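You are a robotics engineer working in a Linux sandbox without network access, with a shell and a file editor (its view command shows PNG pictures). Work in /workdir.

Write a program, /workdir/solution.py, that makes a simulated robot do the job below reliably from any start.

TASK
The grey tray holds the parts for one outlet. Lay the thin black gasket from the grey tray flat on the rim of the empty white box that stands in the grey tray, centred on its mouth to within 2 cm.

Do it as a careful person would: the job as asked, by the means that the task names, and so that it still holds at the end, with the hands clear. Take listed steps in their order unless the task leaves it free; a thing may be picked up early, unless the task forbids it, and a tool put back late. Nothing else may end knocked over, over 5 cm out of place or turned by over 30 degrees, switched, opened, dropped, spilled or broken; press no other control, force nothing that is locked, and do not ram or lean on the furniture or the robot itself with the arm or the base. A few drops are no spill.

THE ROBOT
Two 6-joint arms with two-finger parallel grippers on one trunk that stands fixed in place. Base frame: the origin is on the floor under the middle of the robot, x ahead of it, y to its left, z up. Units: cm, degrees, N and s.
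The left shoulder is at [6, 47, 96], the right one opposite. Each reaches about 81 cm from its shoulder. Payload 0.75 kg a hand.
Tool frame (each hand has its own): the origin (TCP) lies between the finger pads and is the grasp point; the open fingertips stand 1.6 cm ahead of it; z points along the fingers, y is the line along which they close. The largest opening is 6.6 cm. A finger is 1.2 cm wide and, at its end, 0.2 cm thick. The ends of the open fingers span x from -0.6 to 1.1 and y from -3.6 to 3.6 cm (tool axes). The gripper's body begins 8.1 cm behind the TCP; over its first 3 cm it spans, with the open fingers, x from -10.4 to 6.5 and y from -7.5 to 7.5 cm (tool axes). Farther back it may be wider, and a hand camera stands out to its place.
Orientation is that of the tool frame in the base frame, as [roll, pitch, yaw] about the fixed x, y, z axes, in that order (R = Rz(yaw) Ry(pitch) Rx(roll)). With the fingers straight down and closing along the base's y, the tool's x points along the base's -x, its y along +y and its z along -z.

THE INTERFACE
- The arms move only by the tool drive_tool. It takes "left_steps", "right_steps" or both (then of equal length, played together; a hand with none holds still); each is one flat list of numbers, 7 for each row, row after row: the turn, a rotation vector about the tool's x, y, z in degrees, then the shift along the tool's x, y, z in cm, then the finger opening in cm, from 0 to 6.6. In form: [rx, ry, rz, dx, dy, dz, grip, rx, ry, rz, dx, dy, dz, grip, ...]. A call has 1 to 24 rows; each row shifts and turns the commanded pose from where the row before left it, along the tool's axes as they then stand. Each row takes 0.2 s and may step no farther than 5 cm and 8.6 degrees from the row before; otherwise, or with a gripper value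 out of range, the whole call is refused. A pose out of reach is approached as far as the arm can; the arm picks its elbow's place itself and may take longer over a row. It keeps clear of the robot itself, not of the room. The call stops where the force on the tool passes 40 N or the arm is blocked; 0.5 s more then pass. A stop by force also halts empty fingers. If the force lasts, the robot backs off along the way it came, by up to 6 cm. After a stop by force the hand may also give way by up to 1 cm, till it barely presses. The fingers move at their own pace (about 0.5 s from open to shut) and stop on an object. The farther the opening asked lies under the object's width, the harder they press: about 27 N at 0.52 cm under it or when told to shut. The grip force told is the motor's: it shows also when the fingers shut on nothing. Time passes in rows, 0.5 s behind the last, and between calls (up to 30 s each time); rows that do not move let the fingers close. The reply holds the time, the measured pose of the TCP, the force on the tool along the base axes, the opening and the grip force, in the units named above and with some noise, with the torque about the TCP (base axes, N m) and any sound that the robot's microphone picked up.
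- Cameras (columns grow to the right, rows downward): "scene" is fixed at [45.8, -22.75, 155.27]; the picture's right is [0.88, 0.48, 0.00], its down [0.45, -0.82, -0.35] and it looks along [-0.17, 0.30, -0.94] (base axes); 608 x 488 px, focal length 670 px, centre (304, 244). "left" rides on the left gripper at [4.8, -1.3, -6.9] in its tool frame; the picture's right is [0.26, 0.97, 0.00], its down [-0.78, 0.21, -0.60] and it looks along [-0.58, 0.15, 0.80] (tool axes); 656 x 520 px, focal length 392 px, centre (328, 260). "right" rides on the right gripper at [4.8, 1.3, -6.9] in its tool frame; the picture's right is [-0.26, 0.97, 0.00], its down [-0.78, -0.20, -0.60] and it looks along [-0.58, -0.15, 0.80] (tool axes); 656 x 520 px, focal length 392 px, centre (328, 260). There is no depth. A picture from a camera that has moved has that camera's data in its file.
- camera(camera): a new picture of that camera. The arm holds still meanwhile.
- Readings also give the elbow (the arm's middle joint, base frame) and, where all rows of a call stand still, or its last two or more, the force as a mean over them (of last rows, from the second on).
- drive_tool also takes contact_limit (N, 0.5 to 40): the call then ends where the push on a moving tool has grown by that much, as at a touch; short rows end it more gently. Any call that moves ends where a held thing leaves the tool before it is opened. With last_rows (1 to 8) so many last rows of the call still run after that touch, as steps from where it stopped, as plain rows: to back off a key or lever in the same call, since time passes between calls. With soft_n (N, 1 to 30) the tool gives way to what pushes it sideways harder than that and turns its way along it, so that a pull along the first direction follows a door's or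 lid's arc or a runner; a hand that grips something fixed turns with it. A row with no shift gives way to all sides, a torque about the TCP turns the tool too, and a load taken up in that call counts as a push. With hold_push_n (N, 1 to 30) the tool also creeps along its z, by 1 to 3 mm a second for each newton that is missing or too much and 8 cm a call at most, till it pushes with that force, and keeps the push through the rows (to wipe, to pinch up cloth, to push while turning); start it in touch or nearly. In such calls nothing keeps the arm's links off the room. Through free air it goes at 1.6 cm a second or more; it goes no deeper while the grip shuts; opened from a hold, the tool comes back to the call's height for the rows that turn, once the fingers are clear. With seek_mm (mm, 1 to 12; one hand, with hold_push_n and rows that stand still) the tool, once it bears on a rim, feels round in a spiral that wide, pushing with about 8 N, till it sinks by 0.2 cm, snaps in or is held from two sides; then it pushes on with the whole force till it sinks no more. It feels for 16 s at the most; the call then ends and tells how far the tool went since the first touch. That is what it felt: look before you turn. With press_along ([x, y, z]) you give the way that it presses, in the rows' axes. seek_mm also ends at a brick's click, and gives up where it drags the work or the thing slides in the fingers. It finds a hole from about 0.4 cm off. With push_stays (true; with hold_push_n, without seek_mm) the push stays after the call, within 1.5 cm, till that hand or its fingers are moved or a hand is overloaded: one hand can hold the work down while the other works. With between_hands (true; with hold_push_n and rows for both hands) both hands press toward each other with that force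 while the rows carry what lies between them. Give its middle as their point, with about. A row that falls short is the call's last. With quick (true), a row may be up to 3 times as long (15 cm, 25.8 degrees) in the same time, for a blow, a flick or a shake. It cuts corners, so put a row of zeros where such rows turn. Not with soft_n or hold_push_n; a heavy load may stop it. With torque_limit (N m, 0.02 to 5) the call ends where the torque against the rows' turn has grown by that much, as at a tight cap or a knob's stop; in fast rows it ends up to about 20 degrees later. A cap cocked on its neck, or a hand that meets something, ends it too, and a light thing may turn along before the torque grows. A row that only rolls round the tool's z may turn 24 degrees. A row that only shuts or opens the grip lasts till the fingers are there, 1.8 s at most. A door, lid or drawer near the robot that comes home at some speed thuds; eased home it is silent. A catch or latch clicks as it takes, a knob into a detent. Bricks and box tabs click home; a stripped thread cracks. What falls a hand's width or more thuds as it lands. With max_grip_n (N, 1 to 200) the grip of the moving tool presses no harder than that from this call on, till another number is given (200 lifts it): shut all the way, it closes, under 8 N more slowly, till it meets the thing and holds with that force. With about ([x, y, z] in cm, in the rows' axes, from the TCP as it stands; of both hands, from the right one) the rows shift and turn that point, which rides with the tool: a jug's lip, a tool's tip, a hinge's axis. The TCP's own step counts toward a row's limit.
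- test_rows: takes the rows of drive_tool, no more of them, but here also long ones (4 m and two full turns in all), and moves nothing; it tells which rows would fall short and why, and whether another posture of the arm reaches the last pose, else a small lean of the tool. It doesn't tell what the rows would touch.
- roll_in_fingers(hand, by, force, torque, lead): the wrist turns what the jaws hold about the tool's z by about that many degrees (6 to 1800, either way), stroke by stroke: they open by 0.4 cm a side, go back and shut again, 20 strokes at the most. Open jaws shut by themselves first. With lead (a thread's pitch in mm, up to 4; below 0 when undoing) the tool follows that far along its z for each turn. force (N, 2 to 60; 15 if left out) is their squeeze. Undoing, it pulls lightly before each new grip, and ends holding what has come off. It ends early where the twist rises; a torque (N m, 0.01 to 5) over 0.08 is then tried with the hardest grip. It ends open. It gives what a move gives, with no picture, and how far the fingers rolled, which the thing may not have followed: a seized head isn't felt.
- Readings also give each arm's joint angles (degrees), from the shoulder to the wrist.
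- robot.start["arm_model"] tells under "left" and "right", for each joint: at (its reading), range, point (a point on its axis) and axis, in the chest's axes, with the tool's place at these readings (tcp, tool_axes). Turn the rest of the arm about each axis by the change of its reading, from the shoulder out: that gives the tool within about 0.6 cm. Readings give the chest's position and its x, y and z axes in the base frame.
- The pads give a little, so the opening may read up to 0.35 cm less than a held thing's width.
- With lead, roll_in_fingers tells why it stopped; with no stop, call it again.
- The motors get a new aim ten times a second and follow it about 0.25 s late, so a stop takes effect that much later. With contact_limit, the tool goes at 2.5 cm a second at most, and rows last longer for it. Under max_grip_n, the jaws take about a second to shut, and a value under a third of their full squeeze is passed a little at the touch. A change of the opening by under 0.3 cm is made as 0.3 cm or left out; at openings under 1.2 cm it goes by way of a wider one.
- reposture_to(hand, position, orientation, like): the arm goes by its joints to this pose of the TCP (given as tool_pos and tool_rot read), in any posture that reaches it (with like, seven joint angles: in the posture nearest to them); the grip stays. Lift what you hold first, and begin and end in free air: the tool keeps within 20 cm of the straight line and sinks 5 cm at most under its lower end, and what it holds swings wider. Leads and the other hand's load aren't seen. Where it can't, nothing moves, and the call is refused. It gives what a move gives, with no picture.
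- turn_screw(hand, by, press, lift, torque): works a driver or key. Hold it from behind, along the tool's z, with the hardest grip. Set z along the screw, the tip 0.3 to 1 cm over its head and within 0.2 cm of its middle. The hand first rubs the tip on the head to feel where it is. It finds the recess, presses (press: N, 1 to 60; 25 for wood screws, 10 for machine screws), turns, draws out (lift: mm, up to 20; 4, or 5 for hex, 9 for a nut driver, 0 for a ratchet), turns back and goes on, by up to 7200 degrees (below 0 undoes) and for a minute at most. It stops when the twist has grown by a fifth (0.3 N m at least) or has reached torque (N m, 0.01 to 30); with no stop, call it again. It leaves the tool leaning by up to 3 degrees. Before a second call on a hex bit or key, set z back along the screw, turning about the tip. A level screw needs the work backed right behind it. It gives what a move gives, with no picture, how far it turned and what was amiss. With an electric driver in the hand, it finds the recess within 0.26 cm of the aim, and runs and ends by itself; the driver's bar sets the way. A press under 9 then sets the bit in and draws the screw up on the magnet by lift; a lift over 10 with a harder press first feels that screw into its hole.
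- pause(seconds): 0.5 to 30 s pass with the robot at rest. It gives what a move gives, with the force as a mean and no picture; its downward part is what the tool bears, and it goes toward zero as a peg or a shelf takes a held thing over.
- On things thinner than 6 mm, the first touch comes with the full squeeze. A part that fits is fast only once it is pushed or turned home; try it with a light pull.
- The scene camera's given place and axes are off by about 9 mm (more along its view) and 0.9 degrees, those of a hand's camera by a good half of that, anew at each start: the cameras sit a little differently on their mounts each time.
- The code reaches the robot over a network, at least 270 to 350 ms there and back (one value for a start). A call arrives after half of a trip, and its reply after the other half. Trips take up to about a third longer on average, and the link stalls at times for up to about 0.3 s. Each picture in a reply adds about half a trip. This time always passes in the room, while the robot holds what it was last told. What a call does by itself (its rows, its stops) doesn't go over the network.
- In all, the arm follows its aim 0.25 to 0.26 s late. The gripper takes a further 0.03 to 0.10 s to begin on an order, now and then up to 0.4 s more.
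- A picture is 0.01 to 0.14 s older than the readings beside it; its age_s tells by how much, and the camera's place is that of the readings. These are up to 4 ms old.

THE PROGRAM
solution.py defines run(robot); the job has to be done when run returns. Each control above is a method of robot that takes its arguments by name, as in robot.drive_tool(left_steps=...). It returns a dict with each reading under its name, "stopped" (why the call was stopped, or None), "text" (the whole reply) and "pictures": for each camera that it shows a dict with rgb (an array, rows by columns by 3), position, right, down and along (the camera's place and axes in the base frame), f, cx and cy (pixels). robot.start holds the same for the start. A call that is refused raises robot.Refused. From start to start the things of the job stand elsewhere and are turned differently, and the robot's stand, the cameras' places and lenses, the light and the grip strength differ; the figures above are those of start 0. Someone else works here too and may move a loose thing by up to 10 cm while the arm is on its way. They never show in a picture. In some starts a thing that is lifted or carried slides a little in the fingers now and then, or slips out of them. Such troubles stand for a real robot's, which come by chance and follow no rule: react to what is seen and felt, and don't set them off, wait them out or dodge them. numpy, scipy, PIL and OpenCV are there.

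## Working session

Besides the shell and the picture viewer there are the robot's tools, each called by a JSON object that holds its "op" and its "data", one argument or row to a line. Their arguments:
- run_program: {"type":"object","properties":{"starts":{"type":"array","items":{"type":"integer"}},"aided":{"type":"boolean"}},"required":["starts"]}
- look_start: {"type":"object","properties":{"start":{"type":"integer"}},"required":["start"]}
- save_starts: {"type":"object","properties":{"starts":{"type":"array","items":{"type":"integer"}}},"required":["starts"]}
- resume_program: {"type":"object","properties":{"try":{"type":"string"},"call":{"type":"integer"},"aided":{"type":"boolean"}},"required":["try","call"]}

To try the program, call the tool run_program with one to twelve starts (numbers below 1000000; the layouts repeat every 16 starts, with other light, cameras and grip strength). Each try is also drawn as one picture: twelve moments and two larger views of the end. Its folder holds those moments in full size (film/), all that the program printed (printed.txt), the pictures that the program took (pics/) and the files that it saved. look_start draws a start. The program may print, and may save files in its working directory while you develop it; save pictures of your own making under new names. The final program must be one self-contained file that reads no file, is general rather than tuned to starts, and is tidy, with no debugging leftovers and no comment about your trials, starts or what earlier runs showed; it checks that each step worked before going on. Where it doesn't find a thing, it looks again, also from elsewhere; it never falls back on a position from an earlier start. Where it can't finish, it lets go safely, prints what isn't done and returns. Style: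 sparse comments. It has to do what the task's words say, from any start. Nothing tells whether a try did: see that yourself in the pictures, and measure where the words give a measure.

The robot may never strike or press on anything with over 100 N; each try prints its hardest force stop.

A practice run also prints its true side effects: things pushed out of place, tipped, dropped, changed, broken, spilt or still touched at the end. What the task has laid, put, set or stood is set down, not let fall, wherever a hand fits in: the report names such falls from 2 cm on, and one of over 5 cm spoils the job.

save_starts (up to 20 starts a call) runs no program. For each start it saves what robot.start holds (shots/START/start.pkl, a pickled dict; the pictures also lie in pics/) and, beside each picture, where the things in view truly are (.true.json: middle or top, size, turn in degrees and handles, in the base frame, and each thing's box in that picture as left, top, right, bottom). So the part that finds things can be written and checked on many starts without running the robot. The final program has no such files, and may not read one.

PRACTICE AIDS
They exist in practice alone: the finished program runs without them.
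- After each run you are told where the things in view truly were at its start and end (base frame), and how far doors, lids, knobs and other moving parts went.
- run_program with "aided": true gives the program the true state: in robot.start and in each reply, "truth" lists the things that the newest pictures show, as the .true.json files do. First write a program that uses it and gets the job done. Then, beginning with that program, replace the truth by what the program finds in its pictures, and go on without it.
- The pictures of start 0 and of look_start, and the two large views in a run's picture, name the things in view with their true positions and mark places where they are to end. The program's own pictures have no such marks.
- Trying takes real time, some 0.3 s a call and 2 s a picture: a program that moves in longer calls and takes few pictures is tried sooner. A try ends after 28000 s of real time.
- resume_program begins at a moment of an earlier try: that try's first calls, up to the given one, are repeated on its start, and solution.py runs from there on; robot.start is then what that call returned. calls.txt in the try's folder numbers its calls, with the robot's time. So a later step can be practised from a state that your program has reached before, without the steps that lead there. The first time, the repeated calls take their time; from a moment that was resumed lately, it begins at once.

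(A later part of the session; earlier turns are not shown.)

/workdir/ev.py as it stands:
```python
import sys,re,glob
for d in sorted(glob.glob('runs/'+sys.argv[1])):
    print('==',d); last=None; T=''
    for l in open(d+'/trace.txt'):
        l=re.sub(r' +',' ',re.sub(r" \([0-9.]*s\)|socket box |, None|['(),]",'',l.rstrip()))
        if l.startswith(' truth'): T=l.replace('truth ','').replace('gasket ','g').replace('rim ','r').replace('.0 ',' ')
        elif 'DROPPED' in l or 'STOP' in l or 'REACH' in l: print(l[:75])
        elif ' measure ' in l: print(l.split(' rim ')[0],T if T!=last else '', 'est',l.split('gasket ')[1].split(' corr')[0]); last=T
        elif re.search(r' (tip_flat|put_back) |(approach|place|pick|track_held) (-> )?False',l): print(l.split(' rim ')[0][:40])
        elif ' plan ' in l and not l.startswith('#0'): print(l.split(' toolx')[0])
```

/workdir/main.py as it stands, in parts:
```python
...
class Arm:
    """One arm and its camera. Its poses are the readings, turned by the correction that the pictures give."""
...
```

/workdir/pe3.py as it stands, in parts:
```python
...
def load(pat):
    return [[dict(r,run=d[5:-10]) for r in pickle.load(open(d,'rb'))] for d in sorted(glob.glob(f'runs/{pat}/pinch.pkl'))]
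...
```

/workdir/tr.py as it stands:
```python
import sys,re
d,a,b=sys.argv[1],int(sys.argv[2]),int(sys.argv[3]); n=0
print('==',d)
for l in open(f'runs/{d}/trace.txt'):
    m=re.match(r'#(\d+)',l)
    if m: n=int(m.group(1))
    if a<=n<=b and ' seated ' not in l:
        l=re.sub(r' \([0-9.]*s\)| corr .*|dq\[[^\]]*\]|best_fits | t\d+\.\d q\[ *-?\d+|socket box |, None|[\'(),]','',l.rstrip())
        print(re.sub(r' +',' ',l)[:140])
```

{"op": "run_program", "data": {
  "starts": [0,3,7,8,10,11,12,21],
  "aided": true
}}

```text
start 0: the program ran to its end; ended at 148 s after 43 calls; force stops 0; side effects: none; picture: runs/015_start0/film.png
truly, at the start (base frame, cm): gasket middle [47.7, -5.6, 78.4], turned -96.0 degrees; socket box rim top [46.4, 1.4, 82.5], turned -49.0 degrees; cable gland middle [40.1, 2.2, 79.2], turned 125.0 degrees; socket box middle [46.4, 1.4, 80.4], turned -49.0 degrees; screw middle [40.5, -4.3, 78.5], turned 158.0 degrees; screw middle [39.5, -5.5, 78.5], turned -87.0 degrees; screw middle [39.3, -9.9, 78.5], turned 88.0 degrees; screw middle [41.5, -6.6, 78.5], turned -2.0 degrees; grey parts tray middle [44.0, -5.6, 78.7], turned -90.0 degrees; socket lid middle [47.4, -12.8, 81.8], turned to -0.0 degrees (shut 0.0, open 115.0); lidded socket middle [47.6, -12.8, 80.1], turned -90.0 degrees; cross-head screwdriver middle [62.0, 18.4, 79.2], turned -96.0 degrees; socket lid middle [65.1, 31.2, 80.5], turned to -0.0 degrees (shut 0.0, open 115.0); gasket middle [65.0, 32.4, 80.5], turned -99.0 degrees; lidded socket middle [64.9, 32.9, 80.5], turned -105.0 degrees; gasket carton front flap middle [72.8, 12.3, 85.8], turned to 8.0 degrees (shut -90.0, open 8.0)
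truly, at the end (base frame, cm): gasket middle [46.2, 0.9, 82.6], turned -49.0 degrees; socket box rim top [46.6, 1.5, 82.5], turned -49.0 degrees; socket box middle [46.6, 1.5, 80.4], turned -49.0 degrees; cable gland middle [40.4, 2.3, 79.2], turned 125.0 degrees; screw middle [40.7, -4.3, 78.5], turned 22.0 degrees; grey parts tray middle [44.3, -5.5, 78.7], turned -90.0 degrees; screw middle [39.9, -5.4, 78.5], turned -79.0 degrees; screw middle [41.7, -6.6, 78.5], turned 7.0 degrees; socket lid middle [47.7, -12.7, 81.8], turned to -0.0 degrees (shut 0.0, open 115.0); screw middle [39.9, -9.8, 78.5], turned 57.0 degrees; lidded socket middle [47.9, -12.7, 80.1], turned -90.0 degrees; cross-head screwdriver middle [62.0, 18.4, 79.2], turned -96.0 degrees; socket with one screw standing middle [65.0, 34.5, 80.5], turned -100.0 degrees; lidded socket middle [64.9, 32.9, 80.5], turned -105.0 degrees; gasket middle [65.0, 32.4, 80.5], turned -99.0 degrees; socket lid middle [65.1, 31.2, 80.5], turned to -0.0 degrees (shut 0.0, open 115.0)
truly, parts that move: socket lid turns from 0 (shut) to 115 (open) degrees: -0 at the start, -0 to -0 on the way, -0 at the end; socket lid turns from 0 (shut) to 115 (open) degrees: -0 at the start, -0 to -0 on the way, -0 at the end; gasket carton front flap turns from -90 (shut) to 8 (open) degrees: 8 at the start, 8 to 8 on the way, 8 at the end; screw carton front flap turns from -90 (shut) to 5 (open) degrees: 5 at the start, 5 to 5 on the way, 5 at the end; socket lid turns from 0 (shut) to 115 (open) degrees: -0 at the start, -0 to -0 on the way, -0 at the end; gasket carton right flap turns from -90 (shut) to 0 (open) degrees: 0 at the start, 0 to 0 on the way, 0 at the end; socket lid turns from 0 (shut) to 115 (open) degrees: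 -0 at the start, -0 to -0 on the way, -0 at the end
Done: the gasket lies flat on the rim of the box.

start 3: the program ran to its end; ended at 64 s after 24 calls; force stops 0; side effects: none; picture: runs/015_start3/film.png
truly, at the start (base frame, cm): gasket middle [47.7, -5.6, 78.4], turned -96.0 degrees; socket box rim top [46.0, 0.7, 82.5], turned -102.0 degrees; cable gland middle [40.1, 2.2, 79.2], turned 125.0 degrees; socket box middle [46.0, 0.7, 80.4], turned -102.0 degrees; screw middle [39.3, -9.9, 78.5], turned 88.0 degrees; socket lid middle [47.4, -12.8, 81.8], turned to -0.0 degrees (shut 0.0, open 115.0); screw middle [39.5, -5.5, 78.5], turned -87.0 degrees; screw middle [40.5, -4.3, 78.5], turned 158.0 degrees; lidded socket middle [47.6, -12.8, 80.1], turned -90.0 degrees; screw middle [41.5, -6.6, 78.5], turned -2.0 degrees; grey parts tray middle [44.0, -5.6, 78.7], turned -90.0 degrees; cross-head screwdriver middle [62.0, 18.4, 79.2], turned -96.0 degrees; screw middle [63.1, 32.1, 82.4], turned 91.0 degrees; socket lid middle [65.1, 31.2, 80.5], turned to -0.0 degrees (shut 0.0, open 115.0); gasket middle [65.0, 32.4, 80.5], turned -99.0 degrees; lidded socket middle [64.9, 32.9, 80.5], turned -105.0 degrees
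truly, at the end (base frame, cm): gasket middle [46.7, 0.8, 82.6], turned -102.0 degrees; socket box rim top [46.6, 0.7, 82.5], turned -102.0 degrees; socket box middle [46.6, 0.7, 80.4], turned -102.0 degrees; cable gland middle [40.6, 2.3, 79.2], turned 125.0 degrees; socket lid middle [47.9, -12.8, 81.8], turned to -0.0 degrees (shut 0.0, open 115.0); grey parts tray middle [44.7, -5.6, 78.7], turned -90.0 degrees; screw middle [40.7, -4.3, 78.5], turned 11.0 degrees; screw middle [41.8, -6.6, 78.5], turned 6.0 degrees; screw middle [40.1, -5.3, 78.5], turned -78.0 degrees; lidded socket middle [48.1, -12.8, 80.1], turned -90.0 degrees; screw middle [39.7, -9.8, 78.5], turned 11.0 degrees; cross-head screwdriver middle [62.0, 18.4, 79.2], turned -96.0 degrees; screw middle [63.1, 32.1, 82.4], turned 91.0 degrees; gasket carton front flap middle [72.8, 12.3, 85.8], turned to 8.0 degrees (shut -90.0, open 8.0); gasket carton right flap middle [76.5, 5.1, 85.5], turned to 0.0 degrees (shut -90.0, open 0.0); socket with one screw standing middle [65.0, 34.5, 80.5], turned -100.0 degrees
truly, parts that move: socket lid turns from 0 (shut) to 115 (open) degrees: -0 at the start, -0 to -0 on the way, -0 at the end; socket lid turns from 0 (shut) to 115 (open) degrees: -0 at the start, -0 to -0 on the way, -0 at the end; socket lid turns from 0 (shut) to 115 (open) degrees: -0 at the start, -0 to -0 on the way, -0 at the end; gasket carton front flap turns from -90 (shut) to 8 (open) degrees: 8 at the start, 8 to 8 on the way, 8 at the end; gasket carton right flap turns from -90 (shut) to 0 (open) degrees: 0 at the start, 0 to 0 on the way, 0 at the end; socket lid turns from 0 (shut) to 115 (open) degrees: -0 at the start, -0 to -0 on the way, -0 at the end
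Done: the gasket lies flat on the rim of the box.

start 7: the program ran to its end; ended at 59 s after 20 calls; force stops 0; side effects: none; picture: runs/015_start7/film.png
truly, at the start (base frame, cm): gasket middle [42.7, -0.6, 78.4], turned -96.0 degrees; socket box rim top [43.1, 6.9, 82.5], turned -151.0 degrees; socket lid middle [42.4, -7.8, 81.8], turned to -0.0 degrees (shut 0.0, open 115.0); lidded socket middle [42.6, -7.8, 80.1], turned -90.0 degrees; screw middle [34.3, -4.9, 78.5], turned 88.0 degrees; cable gland middle [35.1, 7.2, 79.2], turned 125.0 degrees; screw middle [36.5, -1.6, 78.5], turned -2.0 degrees; socket box middle [43.1, 6.9, 80.4], turned -151.0 degrees; screw middle [34.5, -0.5, 78.5], turned -87.0 degrees; screw middle [35.5, 0.7, 78.5], turned 158.0 degrees; grey parts tray middle [39.0, -0.6, 78.7], turned -90.0 degrees; cross-head screwdriver middle [57.0, 23.4, 79.2], turned -96.0 degrees; socket lid middle [60.1, 36.2, 80.5], turned to -0.0 degrees (shut 0.0, open 115.0); gasket carton front flap middle [67.8, 17.3, 85.8], turned to 8.0 degrees (shut -90.0, open 8.0); gasket middle [60.0, 37.4, 80.5], turned -99.0 degrees; lidded socket middle [59.9, 37.9, 80.5], turned -105.0 degrees
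truly, at the end (base frame, cm): gasket middle [44.1, 6.5, 82.6], turned -142.0 degrees; socket box rim top [43.3, 6.8, 82.5], turned -151.0 degrees; socket box middle [43.3, 6.8, 80.4], turned -151.0 degrees; cable gland middle [35.3, 7.1, 79.2], turned 125.0 degrees; grey parts tray middle [39.2, -0.7, 78.7], turned -90.0 degrees; screw middle [35.6, 0.5, 78.5], turned 85.0 degrees; socket lid middle [42.6, -7.9, 81.8], turned to -0.0 degrees (shut 0.0, open 115.0); screw middle [36.6, -1.7, 78.5], turned 5.0 degrees; screw middle [34.6, -0.6, 78.5], turned -80.0 degrees; lidded socket middle [42.8, -7.9, 80.1], turned -90.0 degrees; cross-head screwdriver middle [57.0, 23.4, 79.2], turned -96.0 degrees; screw middle [34.4, -5.0, 78.5], turned 65.0 degrees; gasket carton front flap middle [67.8, 17.3, 85.8], turned to 8.0 degrees (shut -90.0, open 8.0); gasket carton right flap middle [71.5, 10.1, 85.5], turned to 0.0 degrees (shut -90.0, open 0.0); parts scale tare button middle [53.9, -52.0, 79.9], slid to -0.0 (shut 0.0, open 0.2); parts scale middle [62.5, -46.5, 78.9], turned -90.0 degrees
truly, parts that move: socket lid turns from 0 (shut) to 115 (open) degrees: -0 at the start, -0 to -0 on the way, -0 at the end; socket lid turns from 0 (shut) to 115 (open) degrees: -0 at the start, -0 to -0 on the way, -0 at the end; gasket carton front flap turns from -90 (shut) to 8 (open) degrees: 8 at the start, 8 to 8 on the way, 8 at the end; parts scale tare button slides from 0 (shut) to 2 (open) mm: -0 at the start, -0 to -0 on the way, -0 at the end; socket lid turns from 0 (shut) to 115 (open) degrees: -0 at the start, -0 to -0 on the way, -0 at the end; gasket carton right flap turns from -90 (shut) to 0 (open) degrees: 0 at the start, 0 to 0 on the way, 0 at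 the end
Done: the gasket lies flat on the rim of the box.

start 8: the program ran to its end; ended at 65 s after 24 calls; force stops 0; side effects: none; picture: runs/015_start8/film.png
truly, at the start (base frame, cm): gasket middle [42.7, -0.6, 78.4], turned -96.0 degrees; socket box rim top [43.6, 6.2, 82.5], turned 88.0 degrees; socket lid middle [42.4, -7.8, 81.8], turned to -0.0 degrees (shut 0.0, open 115.0); screw middle [34.3, -4.9, 78.5], turned 88.0 degrees; lidded socket middle [42.6, -7.8, 80.1], turned -90.0 degrees; screw middle [36.5, -1.6, 78.5], turned -2.0 degrees; screw middle [34.5, -0.5, 78.5], turned -87.0 degrees; screw middle [35.5, 0.7, 78.5], turned 158.0 degrees; grey parts tray middle [39.0, -0.6, 78.7], turned -90.0 degrees; cable gland middle [35.1, 7.2, 79.2], turned 125.0 degrees; socket box middle [43.6, 6.2, 80.4], turned 88.0 degrees; cross-head screwdriver middle [57.0, 23.4, 79.2], turned -96.0 degrees; gasket carton front flap middle [67.8, 17.3, 85.8], turned to 8.0 degrees (shut -90.0, open 8.0); socket lid middle [60.1, 36.2, 80.5], turned to -0.0 degrees (shut 0.0, open 115.0); socket with one screw standing middle [60.0, 39.5, 80.5], turned -100.0 degrees; gland carton front flap middle [68.2, 32.6, 85.7], turned to 11.0 degrees (shut -90.0, open 11.0)
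truly, at the end (base frame, cm): gasket middle [43.2, 6.7, 82.6], turned -92.0 degrees; socket box rim top [43.9, 5.8, 82.5], turned 88.0 degrees; socket box middle [43.9, 5.8, 80.4], turned 88.0 degrees; cable gland middle [35.4, 6.8, 79.2], turned 125.0 degrees; grey parts tray middle [39.4, -1.1, 78.7], turned -90.0 degrees; screw middle [35.7, 0.2, 78.5], turned 87.0 degrees; socket lid middle [42.7, -8.2, 81.8], turned to -0.0 degrees (shut 0.0, open 115.0); screw middle [36.8, -2.0, 78.5], turned 5.0 degrees; screw middle [34.8, -1.0, 78.5], turned -81.0 degrees; lidded socket middle [42.9, -8.2, 80.1], turned -90.0 degrees; screw middle [34.6, -5.4, 78.5], turned 78.0 degrees; cross-head screwdriver middle [57.0, 23.4, 79.2], turned -96.0 degrees; gasket carton right flap middle [71.5, 10.1, 85.5], turned to 0.0 degrees (shut -90.0, open 0.0); parts scale tare button middle [53.9, -52.0, 79.9], slid to -0.0 (shut 0.0, open 0.2); parts scale middle [62.5, -46.5, 78.9], turned -90.0 degrees; socket box carton front flap middle [74.9, 20.7, 90.8], turned to 58.5 degrees (shut -90.0, open 58.0)
truly, parts that move: socket lid turns from 0 (shut) to 115 (open) degrees: -0 at the start, -0 to -0 on the way, -0 at the end; gasket carton front flap turns from -90 (shut) to 8 (open) degrees: 8 at the start, 8 to 8 on the way, 8 at the end; socket lid turns from 0 (shut) to 115 (open) degrees: -0 at the start, -0 to -0 on the way, -0 at the end; gland carton front flap turns from -90 (shut) to 11 (open) degrees: 11 at the start, 11 to 11 on the way, 11 at the end; socket lid turns from 0 (shut) to 115 (open) degrees: -0 at the start, -0 to -0 on the way, -0 at the end; gasket carton right flap turns from -90 (shut) to 0 (open) degrees: 0 at the start, 0 to 0 on the way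, 0 at the end; socket box carton front flap turns from -90 (shut) to 58 (open) degrees: 58.5 at the start, 58.5 to 58.5 on the way, 58.5 at the end; parts scale tare button slides from 0 (shut) to 2 (open) mm: -0 at the start, -0 to -0 on the way, -0 at the end
Done: the gasket lies flat on the rim of the box.

start 10: the program ran to its end; ended at 101 s after 39 calls; force stops 0; side effects: none; picture: runs/015_start10/film.png
truly, at the start (base frame, cm): gasket middle [47.7, -0.6, 78.4], turned -96.0 degrees; socket box rim top [48.5, 5.4, 82.5], turned 168.0 degrees; socket lid middle [47.4, -7.8, 81.8], turned to -0.0 degrees (shut 0.0, open 115.0); screw middle [39.3, -4.9, 78.5], turned 88.0 degrees; lidded socket middle [47.6, -7.8, 80.1], turned -90.0 degrees; screw middle [39.5, -0.5, 78.5], turned -87.0 degrees; screw middle [41.5, -1.6, 78.5], turned -2.0 degrees; screw middle [40.5, 0.7, 78.5], turned 158.0 degrees; cable gland middle [40.1, 7.2, 79.2], turned 125.0 degrees; grey parts tray middle [44.0, -0.6, 78.7], turned -90.0 degrees; socket box middle [48.5, 5.4, 80.4], turned 168.0 degrees; cross-head screwdriver middle [62.0, 23.4, 79.2], turned -96.0 degrees
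truly, at the end (base frame, cm): gasket middle [48.5, 5.7, 82.6], turned -101.0 degrees; socket box rim top [48.5, 5.7, 82.5], turned 169.0 degrees; socket box middle [48.5, 5.7, 80.4], turned 169.0 degrees; socket lid middle [47.4, -7.6, 81.8], turned to -0.0 degrees (shut 0.0, open 115.0); grey parts tray middle [44.0, -0.4, 78.7], turned -90.0 degrees; lidded socket middle [47.6, -7.6, 80.1], turned -90.0 degrees; screw middle [40.6, 0.9, 78.5], turned 168.0 degrees; screw middle [41.6, -1.3, 78.5], turned -132.0 degrees; cable gland middle [40.1, 7.4, 79.2], turned 125.0 degrees; screw middle [39.5, -0.4, 78.5], turned -109.0 degrees; screw middle [39.3, -4.7, 78.5], turned 90.0 degrees; cross-head screwdriver middle [62.0, 23.4, 79.2], turned -96.0 degrees; gasket carton front flap middle [72.8, 17.3, 85.8], turned to 8.0 degrees (shut -90.0, open 8.0); gasket carton right flap middle [76.5, 10.1, 85.5], turned to 0.0 degrees (shut -90.0, open 0.0); lidded socket middle [64.9, 37.9, 80.5], turned -105.0 degrees; gasket middle [64.9, 37.4, 80.5], turned -99.0 degrees
truly, parts that move: socket lid turns from 0 (shut) to 115 (open) degrees: -0 at the start, -0 to -0 on the way, -0 at the end; socket lid turns from 0 (shut) to 115 (open) degrees: -0 at the start, -0 to -0 on the way, -0 at the end; socket lid turns from 0 (shut) to 115 (open) degrees: -0 at the start, -0 to -0 on the way, -0 at the end; gland carton front flap turns from -90 (shut) to 11 (open) degrees: 11 at the start, 11 to 11 on the way, 11 at the end; gasket carton front flap turns from -90 (shut) to 8 (open) degrees: 8 at the start, 8 to 8 on the way, 8 at the end; gasket carton right flap turns from -90 (shut) to 0 (open) degrees: 0 at the start, 0 to 0 on the way, 0 at the end; socket lid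 turns from 0 (shut) to 115 (open) degrees: -0 at the start, -0 to -0 on the way, -0 at the end
Done: the gasket lies flat on the rim of the box.

start 11: the program ran to its end; ended at 66 s after 25 calls; force stops 0; side effects: none; picture: runs/015_start11/film.png
truly, at the start (base frame, cm): gasket middle [47.7, -0.6, 78.4], turned -96.0 degrees; socket box rim top [48.4, 5.5, 82.5], turned -107.0 degrees; socket lid middle [47.4, -7.8, 81.8], turned to -0.0 degrees (shut 0.0, open 115.0); screw middle [39.3, -4.9, 78.5], turned 88.0 degrees; cable gland middle [40.1, 7.2, 79.2], turned 125.0 degrees; lidded socket middle [47.6, -7.8, 80.1], turned -90.0 degrees; screw middle [39.5, -0.5, 78.5], turned -87.0 degrees; screw middle [41.5, -1.6, 78.5], turned -2.0 degrees; screw middle [40.5, 0.7, 78.5], turned 158.0 degrees; socket box middle [48.4, 5.5, 80.4], turned -107.0 degrees; grey parts tray middle [44.0, -0.6, 78.7], turned -90.0 degrees; cross-head screwdriver middle [62.0, 23.4, 79.2], turned -96.0 degrees; socket lid middle [65.1, 36.2, 80.5], turned to -0.0 degrees (shut 0.0, open 115.0); gasket middle [65.0, 37.4, 80.5], turned -99.0 degrees; lidded socket middle [64.9, 37.9, 80.5], turned -105.0 degrees; gasket carton front flap middle [72.8, 17.3, 85.8], turned to 8.0 degrees (shut -90.0, open 8.0)
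truly, at the end (base frame, cm): gasket middle [48.5, 5.6, 82.6], turned -107.0 degrees; socket box rim top [48.4, 5.5, 82.5], turned -107.0 degrees; socket box middle [48.4, 5.5, 80.4], turned -107.0 degrees; socket lid middle [47.4, -7.8, 81.8], turned to -0.0 degrees (shut 0.0, open 115.0); grey parts tray middle [44.0, -0.6, 78.7], turned -90.0 degrees; screw middle [40.5, 0.7, 78.5], turned 156.0 degrees; screw middle [41.5, -1.6, 78.5], turned -1.0 degrees; cable gland middle [40.2, 7.2, 79.2], turned 125.0 degrees; lidded socket middle [47.6, -7.8, 80.1], turned -90.0 degrees; screw middle [39.5, -0.5, 78.5], turned -87.0 degrees; screw middle [39.3, -4.9, 78.5], turned 87.0 degrees; cross-head screwdriver middle [62.0, 23.4, 79.2], turned -96.0 degrees; gasket carton front flap middle [72.8, 17.3, 85.8], turned to 8.0 degrees (shut -90.0, open 8.0); lidded socket middle [64.9, 37.9, 80.5], turned -105.0 degrees; gasket middle [65.0, 37.4, 80.5], turned -99.0 degrees; socket lid middle [65.1, 36.2, 80.5], turned to -0.0 degrees (shut 0.0, open 115.0)
truly, parts that move: socket lid turns from 0 (shut) to 115 (open) degrees: -0 at the start, -0 to -0 on the way, -0 at the end; socket lid turns from 0 (shut) to 115 (open) degrees: -0 at the start, -0 to -0 on the way, -0 at the end; gasket carton front flap turns from -90 (shut) to 8 (open) degrees: 8 at the start, 8 to 8 on the way, 8 at the end; gland carton front flap turns from -90 (shut) to 11 (open) degrees: 11 at the start, 11 to 11 on the way, 11 at the end; gasket carton right flap turns from -90 (shut) to 0 (open) degrees: 0 at the start, 0 to 0 on the way, 0 at the end; socket lid turns from 0 (shut) to 115 (open) degrees: -0 at the start, -0 to -0 on the way, -0 at the end; socket lid turns from 0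 (shut) to 115 (open) degrees: -0 at the start, -0 to -0 on the way, -0 at the end
Done: the gasket lies flat on the rim of the box.

start 12: the program ran to its end; ended at 69 s after 25 calls; force stops 0; side effects: none; picture: runs/015_start12/film.png
truly, at the start (base frame, cm): gasket middle [42.7, 4.4, 78.4], turned -96.0 degrees; socket box rim top [41.1, 10.5, 82.5], turned -173.0 degrees; cable gland middle [35.1, 12.2, 79.2], turned 125.0 degrees; socket box middle [41.1, 10.5, 80.4], turned -173.0 degrees; screw middle [35.5, 5.7, 78.5], turned 158.0 degrees; socket lid middle [42.4, -2.8, 81.8], turned to -0.0 degrees (shut 0.0, open 115.0); screw middle [34.5, 4.5, 78.5], turned -87.0 degrees; grey parts tray middle [39.0, 4.4, 78.7], turned -90.0 degrees; screw middle [34.3, 0.1, 78.5], turned 88.0 degrees; screw middle [36.5, 3.4, 78.5], turned -2.0 degrees; lidded socket middle [42.6, -2.8, 80.1], turned -90.0 degrees; cross-head screwdriver middle [57.0, 28.4, 79.2], turned -96.0 degrees; gasket carton front flap middle [67.8, 22.3, 85.8], turned to 8.0 degrees (shut -90.0, open 8.0); gasket carton right flap middle [71.5, 15.1, 85.5], turned to 0.0 degrees (shut -90.0, open 0.0); gland carton front flap middle [68.2, 37.6, 85.7], turned to 11.0 degrees (shut -90.0, open 11.0); socket with one screw standing middle [60.0, 44.5, 80.5], turned -100.0 degrees
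truly, at the end (base frame, cm): gasket middle [41.6, 10.3, 82.6], turned -83.0 degrees; socket box rim top [41.5, 10.3, 82.5], turned -173.0 degrees; socket box middle [41.5, 10.3, 80.4], turned -173.0 degrees; cable gland middle [35.5, 12.0, 79.2], turned 125.0 degrees; screw middle [35.7, 5.5, 78.5], turned 16.0 degrees; grey parts tray middle [39.4, 4.2, 78.7], turned -90.0 degrees; socket lid middle [42.7, -3.0, 81.8], turned to -0.0 degrees (shut 0.0, open 115.0); screw middle [36.7, 3.2, 78.5], turned 7.0 degrees; screw middle [34.8, 4.4, 78.5], turned -78.0 degrees; lidded socket middle [42.9, -3.0, 80.1], turned -90.0 degrees; screw middle [34.6, 0.0, 78.5], turned 16.0 degrees; cross-head screwdriver middle [57.0, 28.4, 79.2], turned -96.0 degrees; parts scale tare button middle [53.9, -47.0, 79.9], slid to -0.0 (shut 0.0, open 0.2); parts scale middle [62.5, -41.5, 78.9], turned -90.0 degrees; bin for finished sockets middle [63.0, -60.5, 84.2], turned -90.0 degrees; socket lid middle [60.1, 41.2, 80.5], turned to -0.0 degrees (shut 0.0, open 115.0)
truly, parts that move: socket lid turns from 0 (shut) to 115 (open) degrees: -0 at the start, -0 to -0 on the way, -0 at the end; gasket carton front flap turns from -90 (shut) to 8 (open) degrees: 8 at the start, 8 to 8 on the way, 8 at the end; gasket carton right flap turns from -90 (shut) to 0 (open) degrees: 0 at the start, 0 to 0 on the way, 0 at the end; gland carton front flap turns from -90 (shut) to 11 (open) degrees: 11 at the start, 11 to 11 on the way, 11 at the end; socket box carton front flap turns from -90 (shut) to 58 (open) degrees: 58.5 at the start, 58.5 to 58.5 on the way, 58.5 at the end; socket lid turns from 0 (shut) to 115 (open) degrees: -0 at the start, -0 to -0 on the way, -0 at the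 end; socket lid turns from 0 (shut) to 115 (open) degrees: -0 at the start, -0 to -0 on the way, -0 at the end; socket lid turns from 0 (shut) to 115 (open) degrees: -0 at the start, -0 to -0 on the way, -0 at the end
Done: the gasket lies flat on the rim of the box.

start 21: the program ran to its end; ended at 79 s after 25 calls; force stops 0; side effects: none; picture: runs/015_start21/film.png
truly, at the start (base frame, cm): gasket middle [42.7, -10.6, 78.4], turned -96.0 degrees; socket box rim top [43.6, -4.4, 82.5], turned 159.0 degrees; cable gland middle [35.1, -2.8, 79.2], turned 125.0 degrees; socket lid middle [42.4, -17.8, 81.8], turned to -0.0 degrees (shut 0.0, open 115.0); socket box middle [43.6, -4.4, 80.4], turned 159.0 degrees; lidded socket middle [42.6, -17.8, 80.1], turned -90.0 degrees; screw middle [35.5, -9.3, 78.5], turned 158.0 degrees; grey parts tray middle [39.0, -10.6, 78.7], turned -90.0 degrees; screw middle [36.5, -11.6, 78.5], turned -2.0 degrees; cross-head screwdriver middle [57.0, 13.4, 79.2], turned -96.0 degrees; screw middle [58.1, 27.1, 82.4], turned 91.0 degrees; gasket carton front flap middle [67.8, 7.3, 85.8], turned to 8.0 degrees (shut -90.0, open 8.0); socket lid middle [60.1, 26.2, 80.5], turned to -0.0 degrees (shut 0.0, open 115.0); gasket middle [60.0, 27.4, 80.5], turned -99.0 degrees; lidded socket middle [59.9, 27.9, 80.5], turned -105.0 degrees; socket with one screw standing middle [60.0, 29.5, 80.5], turned -100.0 degrees
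truly, at the end (base frame, cm): gasket middle [44.2, -4.0, 82.6], turned -111.0 degrees; socket box rim top [44.6, -4.7, 82.5], turned 159.0 degrees; socket box middle [44.6, -4.7, 80.4], turned 159.0 degrees; cable gland middle [35.7, -2.5, 79.2], turned 125.0 degrees; socket lid middle [42.9, -17.5, 81.8], turned to -0.0 degrees (shut 0.0, open 115.0); grey parts tray middle [39.7, -10.4, 78.7], turned -90.0 degrees; screw middle [35.9, -9.1, 78.5], turned 16.0 degrees; screw middle [36.9, -11.4, 78.5], turned 8.0 degrees; screw middle [35.1, -10.2, 78.5], turned -79.0 degrees; lidded socket middle [43.1, -17.5, 80.1], turned -90.0 degrees; screw middle [34.8, -14.6, 78.5], turned 59.0 degrees; cross-head screwdriver middle [57.0, 13.4, 79.2], turned -96.0 degrees; screw middle [58.1, 27.1, 82.4], turned 91.0 degrees; gasket carton front flap middle [67.8, 7.3, 85.8], turned to 8.0 degrees (shut -90.0, open 8.0); socket with one screw standing middle [60.0, 29.5, 80.5], turned -100.0 degrees; lidded socket middle [59.9, 27.9, 80.5], turned -105.0 degrees
truly, parts that move: socket lid turns from 0 (shut) to 115 (open) degrees: -0 at the start, -0 to -0 on the way, -0 at the end; gasket carton front flap turns from -90 (shut) to 8 (open) degrees: 8 at the start, 8 to 8 on the way, 8 at the end; socket lid turns from 0 (shut) to 115 (open) degrees: -0 at the start, -0 to -0 on the way, -0 at the end; screw carton front flap turns from -90 (shut) to 5 (open) degrees: 5 at the start, 5 to 5 on the way, 5 at the end; gland carton front flap turns from -90 (shut) to 11 (open) degrees: 11 at the start, 11 to 11 on the way, 11 at the end; socket lid turns from 0 (shut) to 115 (open) degrees: -0 at the start, -0 to -0 on the way, -0 at the end; gasket carton right flap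 turns from -90 (shut) to 0 (open) degrees: 0 at the start, 0 to 0 on the way, 0 at the end; socket lid turns from 0 (shut) to 115 (open) degrees: -0 at the start, -0 to -0 on the way, -0 at the end
Done: the gasket lies flat on the rim of the box.
```

```bash
cd /workdir && python ev.py '015_*'; python tr.py 015_start8 12 24
```

```text
== runs/015_start0
#4 measure -> True  [g[47.7 -5.6 78.4] -96 0 r[46.4 1.4 82.5] -49.0] est [47.7 -5.89 78.32]y83.7t0.1
#4 plan right cost 11.4 lean 18
 STOP stopped in row 12 right hand: the held thing left the tool; the comma
#17 place -> False
#19 put_back -> None
#23 measure -> True  [g[47.6 -2.6 81.0] -120 52 r[46.7 1.5 82.5] -49.0] est [47.94 -2.93 81.01]y58.0t51.7
#23 plan right cost 14.9 lean 33
 STOP stopped in row 8 right hand: the held thing left the tool; the comman
#38 place -> False
#40 put_back -> None
#43 measure -> True  [g[46.2 0.9 82.6] -49 0 r[46.6 1.5 82.5] -49.0] est [46.19 0.59 82.3 ]y40.8t0.8
== runs/015_start10
#3 measure -> True  [g[47.7 -0.6 78.4] -96 0 r[48.5 5.4 82.5] 168.0] est [48.09 -1.03 78.49]y83.6t0.2
#3 plan right cost 19.1 lean 24
 STOP stopped in row 5 right hand: the held thing left the tool; the comman
#14 place -> False
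#16 put_back -> None
#19 measure -> True  [g[48.1 0.2 78.4] -95 0 r[48.6 5.5 82.5] 168.0] est [48.44 -0.41 78.3 ]y84.5t0.4
#19 plan right cost 15.7 lean 27
#39 measure -> True  [g[48.5 5.7 82.6] -101 0 r[48.5 5.7 82.5] 169.0] est [48.94 5.18 82.49]y79.0t0.1
== runs/015_start11
#3 measure -> True  [g[47.7 -0.6 78.4] -96 0 r[48.4 5.5 82.5] -107.0] est [48.13 -1.04 79.09]y83.6t0.4
#3 plan right cost 17.9 lean 24
#25 measure -> True  [g[48.5 5.6 82.6] -107 0 r[48.4 5.5 82.5] -107.0] est [48.85 4.95 82.94]y72.7t1.5
== runs/015_start12
#4 measure -> True  [g[42.7 4.4 78.4] -96 0 r[41.1 10.5 82.5] -173.0] est [42.57 4.68 77.77]y-5.4t0.2
#4 plan left cost 0.7 lean 0
#25 measure -> True  [g[41.6 10.3 82.6] -83 0 r[41.5 10.3 82.5] -173.0] est [41.58 10.19 82. ]y7.5t0.9
== runs/015_start21
#3 measure -> True  [g[42.7 -10.6 78.4] -96 0 r[43.6 -4.4 82.5] 159.0] est [ 42.89 -10.55 78.94]y83.1t0.9
#3 plan right cost 1.1 lean 0
#25 measure -> True  [g[44.2 -4 82.6] -111 0 r[44.6 -4.7 82.5] 159.0] est [43.66 -4.2 82.49]y68.4t0.5
== runs/015_start3
#4 measure -> True  [g[47.7 -5.6 78.4] -96 0 r[46 0.7 82.5] -102.0] est [47.6 -5.57 78.42]y84.7t0.4
#4 plan right cost 6.1 lean 21
#24 measure -> True  [g[46.7 0.8 82.6] -102 0 r[46.6 0.7 82.5] -102.0] est [46.54 0.87 82.58]y78.7t2.1
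== runs/015_start7
#4 measure -> True  [g[42.7 -0.6 78.4] -96 0 r[43.1 6.9 82.5] -151.0] est [42.5 -0.6 78.24]y83.2t0.5
#4 plan left cost 8.1 lean 15
 STOP stopped in row 17 left hand: the held thing left the tool; the comman
#15 place -> False
#17 put_back -> None
#20 measure -> True  [g[44.1 6.5 82.6] -142 0 r[43.3 6.8 82.5] -151.0] est [44.12 6.53 82.41]y37.0t0.5
== runs/015_start8
#4 measure -> True  [g[42.7 -0.6 78.4] -96 0 r[43.6 6.2 82.5] 88.0] est [43. 0.09 78.54]y-5.1t0.6
#4 plan left cost 7.2 lean 15
 STOP stopped in row 6 left hand: the held thing left the tool; the command
#19 place -> False
#21 put_back -> None
#24 measure -> True  [g[43.2 6.7 82.6] -92 0 r[43.9 5.8 82.5] 88.0] est [43.5 7.46 82.82]y90.0t1.0
== 015_start8
#12 0.0s GASKET [43.34 -0.26 78.72]y-4.1t1.1 m0.99 s0.73
#14 swing l 50 60 16 61 133] dp[-0.09 0.09 -0.13] F13 w0.35
 truth [gasket [42.9 -1.2 79.5] -95.0 0 rim [43.9 5.8 82.5] 88.0]
#15 0.1s GASKET [43.3 -0.39 79.77]y-3.7t1.4 m0.85 s0.62
#15 track_held True held [-0.11 -2.3 1.66] n [ 0.26 0.01 -0.97]
#15 pick -> True rim [44.16 6.55 82.93]y-0.8t0.6 gasket [43.34 -0.26 78.72]y-4.1t1.1
#16 swing l 47 57 15 67 135] dp[-0.04 0.06 -0.23] F19 w0.35
#17 swing l 34 81 19 58 127] dp[-0.13 -0.27 0.28] F3 w0.35
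 truth [gasket [42.8 7.0 84.3] -93.0 1 rim [43.9 5.8 82.5] 88.0]
#18 0.1s GASKET [43.15 7.69 84.6 ]y-1.0t1.1 m0.81 s0.62
#18 track_held True held [-0.1 -2.3 1.63] n [ 0.26 0.01 -0.97]
#18 0.1s RIM [44.28 6.46 82.9 ]y0.3t0.5 m0.91 s0.76
 STOP stopped in row 6 left hand: the held thing left the tool; the commanded pose is now the measured one
#19 swing l 37 77 18 59 130] dp[-0.28 0.35 0.32] F3 w0.26
#19 place -> False rim [44.28 6.46 82.9 ]y0.3t0.5 gasket [43.34 -0.26 78.72]y-4.1t1.1
#21 swing l 35 76 18 60 130] dp[-0.06 -0.01 0.41] F4 w1.45
#21 put_back -> None rim [44.28 6.46 82.9 ]y0.3t0.5 gasket [44.01 6.8 83.98]y0.2t0.8
#22 swing l 33 75 17 64 131] dp[-0.05 0.12 -0.02] F5 w1.45
#23 swing l 23 76 22 60 128] dp[-0.05 -0.07 0.11] F5 w6.58
 truth [gasket [43.2 6.7 82.6] -92.0 0 rim [43.9 5.8 82.5] 88.0]
#24 0.1s RIM [44.14 6.37 82.87]y-0.9t1.2 m0.84 s1.00
#24 0.1s GASKET [43.21 7.47 82.82]y88.6t2.1 m0.93 s1.00
#24 measure -> True rim [44.21 6.58 82.86]y0.5t1.0 gasket [43.5 7.46 82.82]y90.0t1.0
```

```bash
cd /workdir && for d in runs/*; do n=$(grep -c "held thing left" $d/trace.txt 2>/dev/null); [ -n "$n" ] && echo -n "$(basename $d):$n "; done; echo; python tr.py 015_start0 12 17; python tr.py 015_start0 33 38; python tr.py 015_start7 10 15; python tr.py 015_start10 10 14
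```

```text
004_start1:0 004_start3:0 005_start0:1 005_start1:0 005_start10:0 005_start15:0 005_start2:0 005_start4:0 006_start17:0 006_start20:0 006_start25:1 006_start26:0 006_start27:0 006_start31:0 007_start18:0 007_start21:1 007_start23:0 007_start24:0 007_start28:0 007_start30:0 008_start18:0 008_start19:0 008_start21:1 008_start24:0 009_start20:0 009_start21:1 009_start22:1 009_start29:3 010_start18:2 010_start20:1 010_start21:4 010_start24:0 010_start29:1 010_start31:0 011_start11:0 011_start12:1 011_start13:0 011_start14:1 011_start16:1 011_start5:0 011_start6:0 011_start9:1 012_start13:0 012_start20:0 012_start24:0 012_start28:0 012_start5:4 012_start6:0 013_start11:0 013_start13:0 013_start16:0 013_start24:0 013_start28:0 013_start6:0 014_start16:0 014_start2:1 014_start3:6 014_start30:0 014_start31:1 014_start4:1 014_start6:6 014_start7:1 015_start0:2 015_start10:1 015_start11:0 015_start12:0 015_start21:0 015_start3:0 015_start7:1 015_start8:1 
== 015_start0
#12 0.0s GASKET [47.92 -5.42 78.48]y83.7t0.1 m0.96 s0.83
#14 swing r 52 57 16 58 -52] dp[-0.13 -0.03 -0.46] F15 w0.35
 truth [gasket [47.8 -5.6 79.2] -96.0 0 rim [46.7 1.5 82.5] -49.0]
#15 0.1s GASKET [47.85 -5.54 79.26]y83.4t0.3 m0.92 s0.74
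#15 track_held True held [0.64 2.3 1.56] n [-0.32 -0. -0.95]
#15 pick -> True rim [46.67 1.6 82.66]y40.8t0.1 gasket [47.92 -5.42 78.48]y83.7t0.1
#16 swing r 48 55 15 64 -50] dp[ 0.01 -0.02 -0.02] F7 w0.35
 STOP stopped in row 12 right hand: the held thing left the tool; the commanded pose is now the measured one
#17 swing r 52 47 6 64 -19] dp[ 0.25 -2.66 0. ] F15 w0.08
#17 place -> False rim [46.67 1.6 82.66]y40.8t0.1 gasket [47.92 -5.42 78.48]y83.7t0.1
== 015_start0
#33 swing r 45 70 30 52 -131] dp[-0.09 -0.03 -0.25] F12 w0.48
 truth [gasket [47.5 -2.8 82.1] -118.0 51 rim [46.6 1.5 82.5] -49.0]
#34 0.1s GASKET [47.55 -2.8 82.16]y59.6t51.3 m0.93 s0.49
#34 track_held True held [-0.02 -2.25 1.35] n [ 0.54 -0.01 -0.84]
#34 pick -> True rim [46.66 1.47 82.78]y41.1t0.0 gasket [47.56 -2.65 81.17]y57.9t51.4
#35 swing r 41 67 27 59 -126] dp[ 0.23 0.07 -0.13] F19 w0.45
#36 swing r 37 80 -7 31 -165] dp[ 0.02 -0.09 0.14] F2 w0.34
 truth [gasket [45.9 -0.1 84.9] -49.0 6 rim [46.6 1.5 82.5] -49.0]
#37 0.1s GASKET [45.86 -0.35 84.74]y130.7t5.9 m0.80 s0.47
#37 track_held True held [-0.36 -2.29 1.54] n [ 0.61 -0.08 -0.79]
#37 0.1s RIM [46.64 1.18 82.38]y40.8t0.2 m1.00 s0.37
 STOP stopped in row 8 right hand: the held thing left the tool; the commanded pose is now the measured one
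#38 swing r 39 80 -3 24 -168] dp[-0.18 -0.18 0.54] F3 w0.22
#38 place -> False rim [46.64 1.18 82.38]y40.8t0.2 gasket [47.56 -2.65 81.17]y57.9t51.4
== 015_start7
#10 0.0s GASKET [42.62 -0.7 78.26]y83.0t0.6 m0.99 s0.72
#12 swing l 50 61 12 59 128] dp[ 0.03 -0.01 -0.08] F15 w0.35
 truth [gasket [43.0 -1.1 79.5] -96.0 0 rim [43.3 6.8 82.5] -151.0]
#13 0.1s GASKET [42.87 -1.1 79.4 ]y83.2t1.2 m0.95 s0.65
#13 track_held True held [-0.31 -2.29 1.58] n [ 0.26 0.01 -0.97]
#13 pick -> True rim [43.13 6.78 82.51]y28.2t0.5 gasket [42.62 -0.7 78.26]y83.0t0.6
#14 swing l 46 58 11 65 129] dp[-0.03 0.04 -0.14] F12 w0.35
 STOP stopped in row 17 left hand: the held thing left the tool; the commanded pose is now the measured one
#15 swing l 43 63 13 78 68] dp[-0.12 -0.86 0.17] F8 w0.1
#15 place -> False rim [43.13 6.78 82.51]y28.2t0.5 gasket [42.62 -0.7 78.26]y83.0t0.6
== 015_start10
#11 swing r 49 64 23 50 129] dp[ 0.15 -0.02 -0.1 ] F7 w0.34
 truth [gasket [48.1 -0.6 79.7] -96.0 3 rim [48.6 5.5 82.5] 168.0]
#12 0.1s GASKET [48.38 -1.14 79.76]y83.1t3.4 m0.91 s0.62
#12 track_held True held [-0.22 2.29 1.54] n [ 0.42 -0.05 -0.91]
#12 pick -> True rim [48.97 4.98 82.64]y77.9t0.2 gasket [48.15 -1. 78.43]y83.0t0.2
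#13 swing r 46 62 21 55 132] dp[ 0.03 -0.03 -0.04] F17 w0.34
 STOP stopped in row 5 right hand: the held thing left the tool; the commanded pose is now the measured one
#14 swing r 50 54 20 58 139] dp[ 0.36 -2.45 0.13] F15 w0.08
#14 place -> False rim [48.97 4.98 82.64]y77.9t0.2 gasket [48.15 -1. 78.43]y83.0t0.2
```

```bash
cd /workdir && cat > /tmp/a.py <<'E'
import pickle,glob,re
for d in sorted(glob.glob('runs/01[345]_*'))+['runs/005_start0','runs/006_start25','runs/007_start21','runs/008_start21']:
    L=pickle.load(open(d+'/log.pkl','rb')); t0=None; o=[]; tot={}
    last=None
    for i,(n,k,r) in enumerate(L):
        if n!='drive_tool': continue
        h='left' if 'left_steps' in k else 'right'; g=k[h+'_steps'][6]
        if g<.5 and t0 is None: t0=r['time']; c=0
        elif g<.5:
            c+=1; tot[g]=tot.get(g,0)+r['time']-last
        if g>=.5: t0=None
        if r['stopped'] and 'held' in r['stopped']: o.append((i,g,c,round(r['time']-t0,1) if t0 else None,r[h+'_grip_width']))
        last=r['time']
    print(d[5:],{k:round(v) for k,v in tot.items()},o)
E
python /tmp/a.py
```

```text
013_start11 {} []
013_start13 {0.0: 44, 0.12: 36} []
013_start16 {0.0: 24, 0.12: 18} []
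013_start24 {0.0: 60, 0.12: 49} []
013_start28 {0.0: 59, 0.12: 47} []
013_start6 {0.0: 12, 0.12: 22} []
014_start16 {0.0: 36, 0.18: 18} []
014_start2 {0.0: 185, 0.18: 173} [(398, 0.18, 2, 6.7, 0.07)]
014_start3 {0.0: 290, 0.18: 300} [(132, 0.18, 2, 6.4, 0.08), (213, 0.18, 2, 6.9, 0.1), (529, 0.0, 1, 2.5, 0.0), (656, 0.18, 1, 2.8, 0.1), (994, 0.0, 2, 6.8, 0.0), (1273, 0.18, 0, 0.0, 0.19)]
014_start30 {0.0: 3} []
014_start31 {0.0: 305, 0.18: 326} [(922, 0.18, 2, 6.1, 0.08)]
014_start4 {0.0: 86, 0.18: 83} [(316, 0.0, 1, 2.2, 0.0)]
014_start6 {0.0: 124, 0.18: 158} [(104, 0.18, 1, 3.1, 0.09), (213, 0.0, 2, 6.7, 0.0), (425, 0.18, 2, 7.0, 0.09), (530, 0.0, 2, 6.7, 0.0), (637, 0.0, 1, 2.2, 0.0), (657, 0.18, 2, 7.2, 0.09)]
014_start7 {0.0: 129, 0.18: 128} [(475, 0.0, 1, 2.2, 0.0)]
015_start0 {0.18: 29} [(17, 0.18, 3, 11.4, 0.08), (38, 0.18, 4, 17.2, 0.22)]
015_start10 {0.18: 27} [(14, 0.18, 3, 9.7, 0.08)]
015_start11 {0.18: 23} []
015_start12 {0.18: 18} []
015_start21 {0.18: 20} []
015_start3 {0.18: 19} []
015_start7 {0.18: 12} [(15, 0.18, 3, 12.4, 0.1)]
015_start8 {0.18: 15} [(19, 0.18, 4, 14.6, 0.26)]
005_start0 {0.0: 21} [(24, 0.0, 5, 18.6, 0.0)]
006_start25 {0.0: 41} [(15, 0.0, 5, 21.6, 0.0)]
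007_start21 {0.0: 29} [(165, 0.0, 0, 0.0, 0.0)]
008_start21 {0.0: 26} [(58, 0.0, 2, 5.7, 0.0)]
```

```bash
cd /workdir && cat main.py devtail.py > solution.py && cat >> solution.py <<'E'
PINCH=0.0
Arm.holding=property(lambda s:0.14<s.width<0.75)
E
```

```text
(no output)
```

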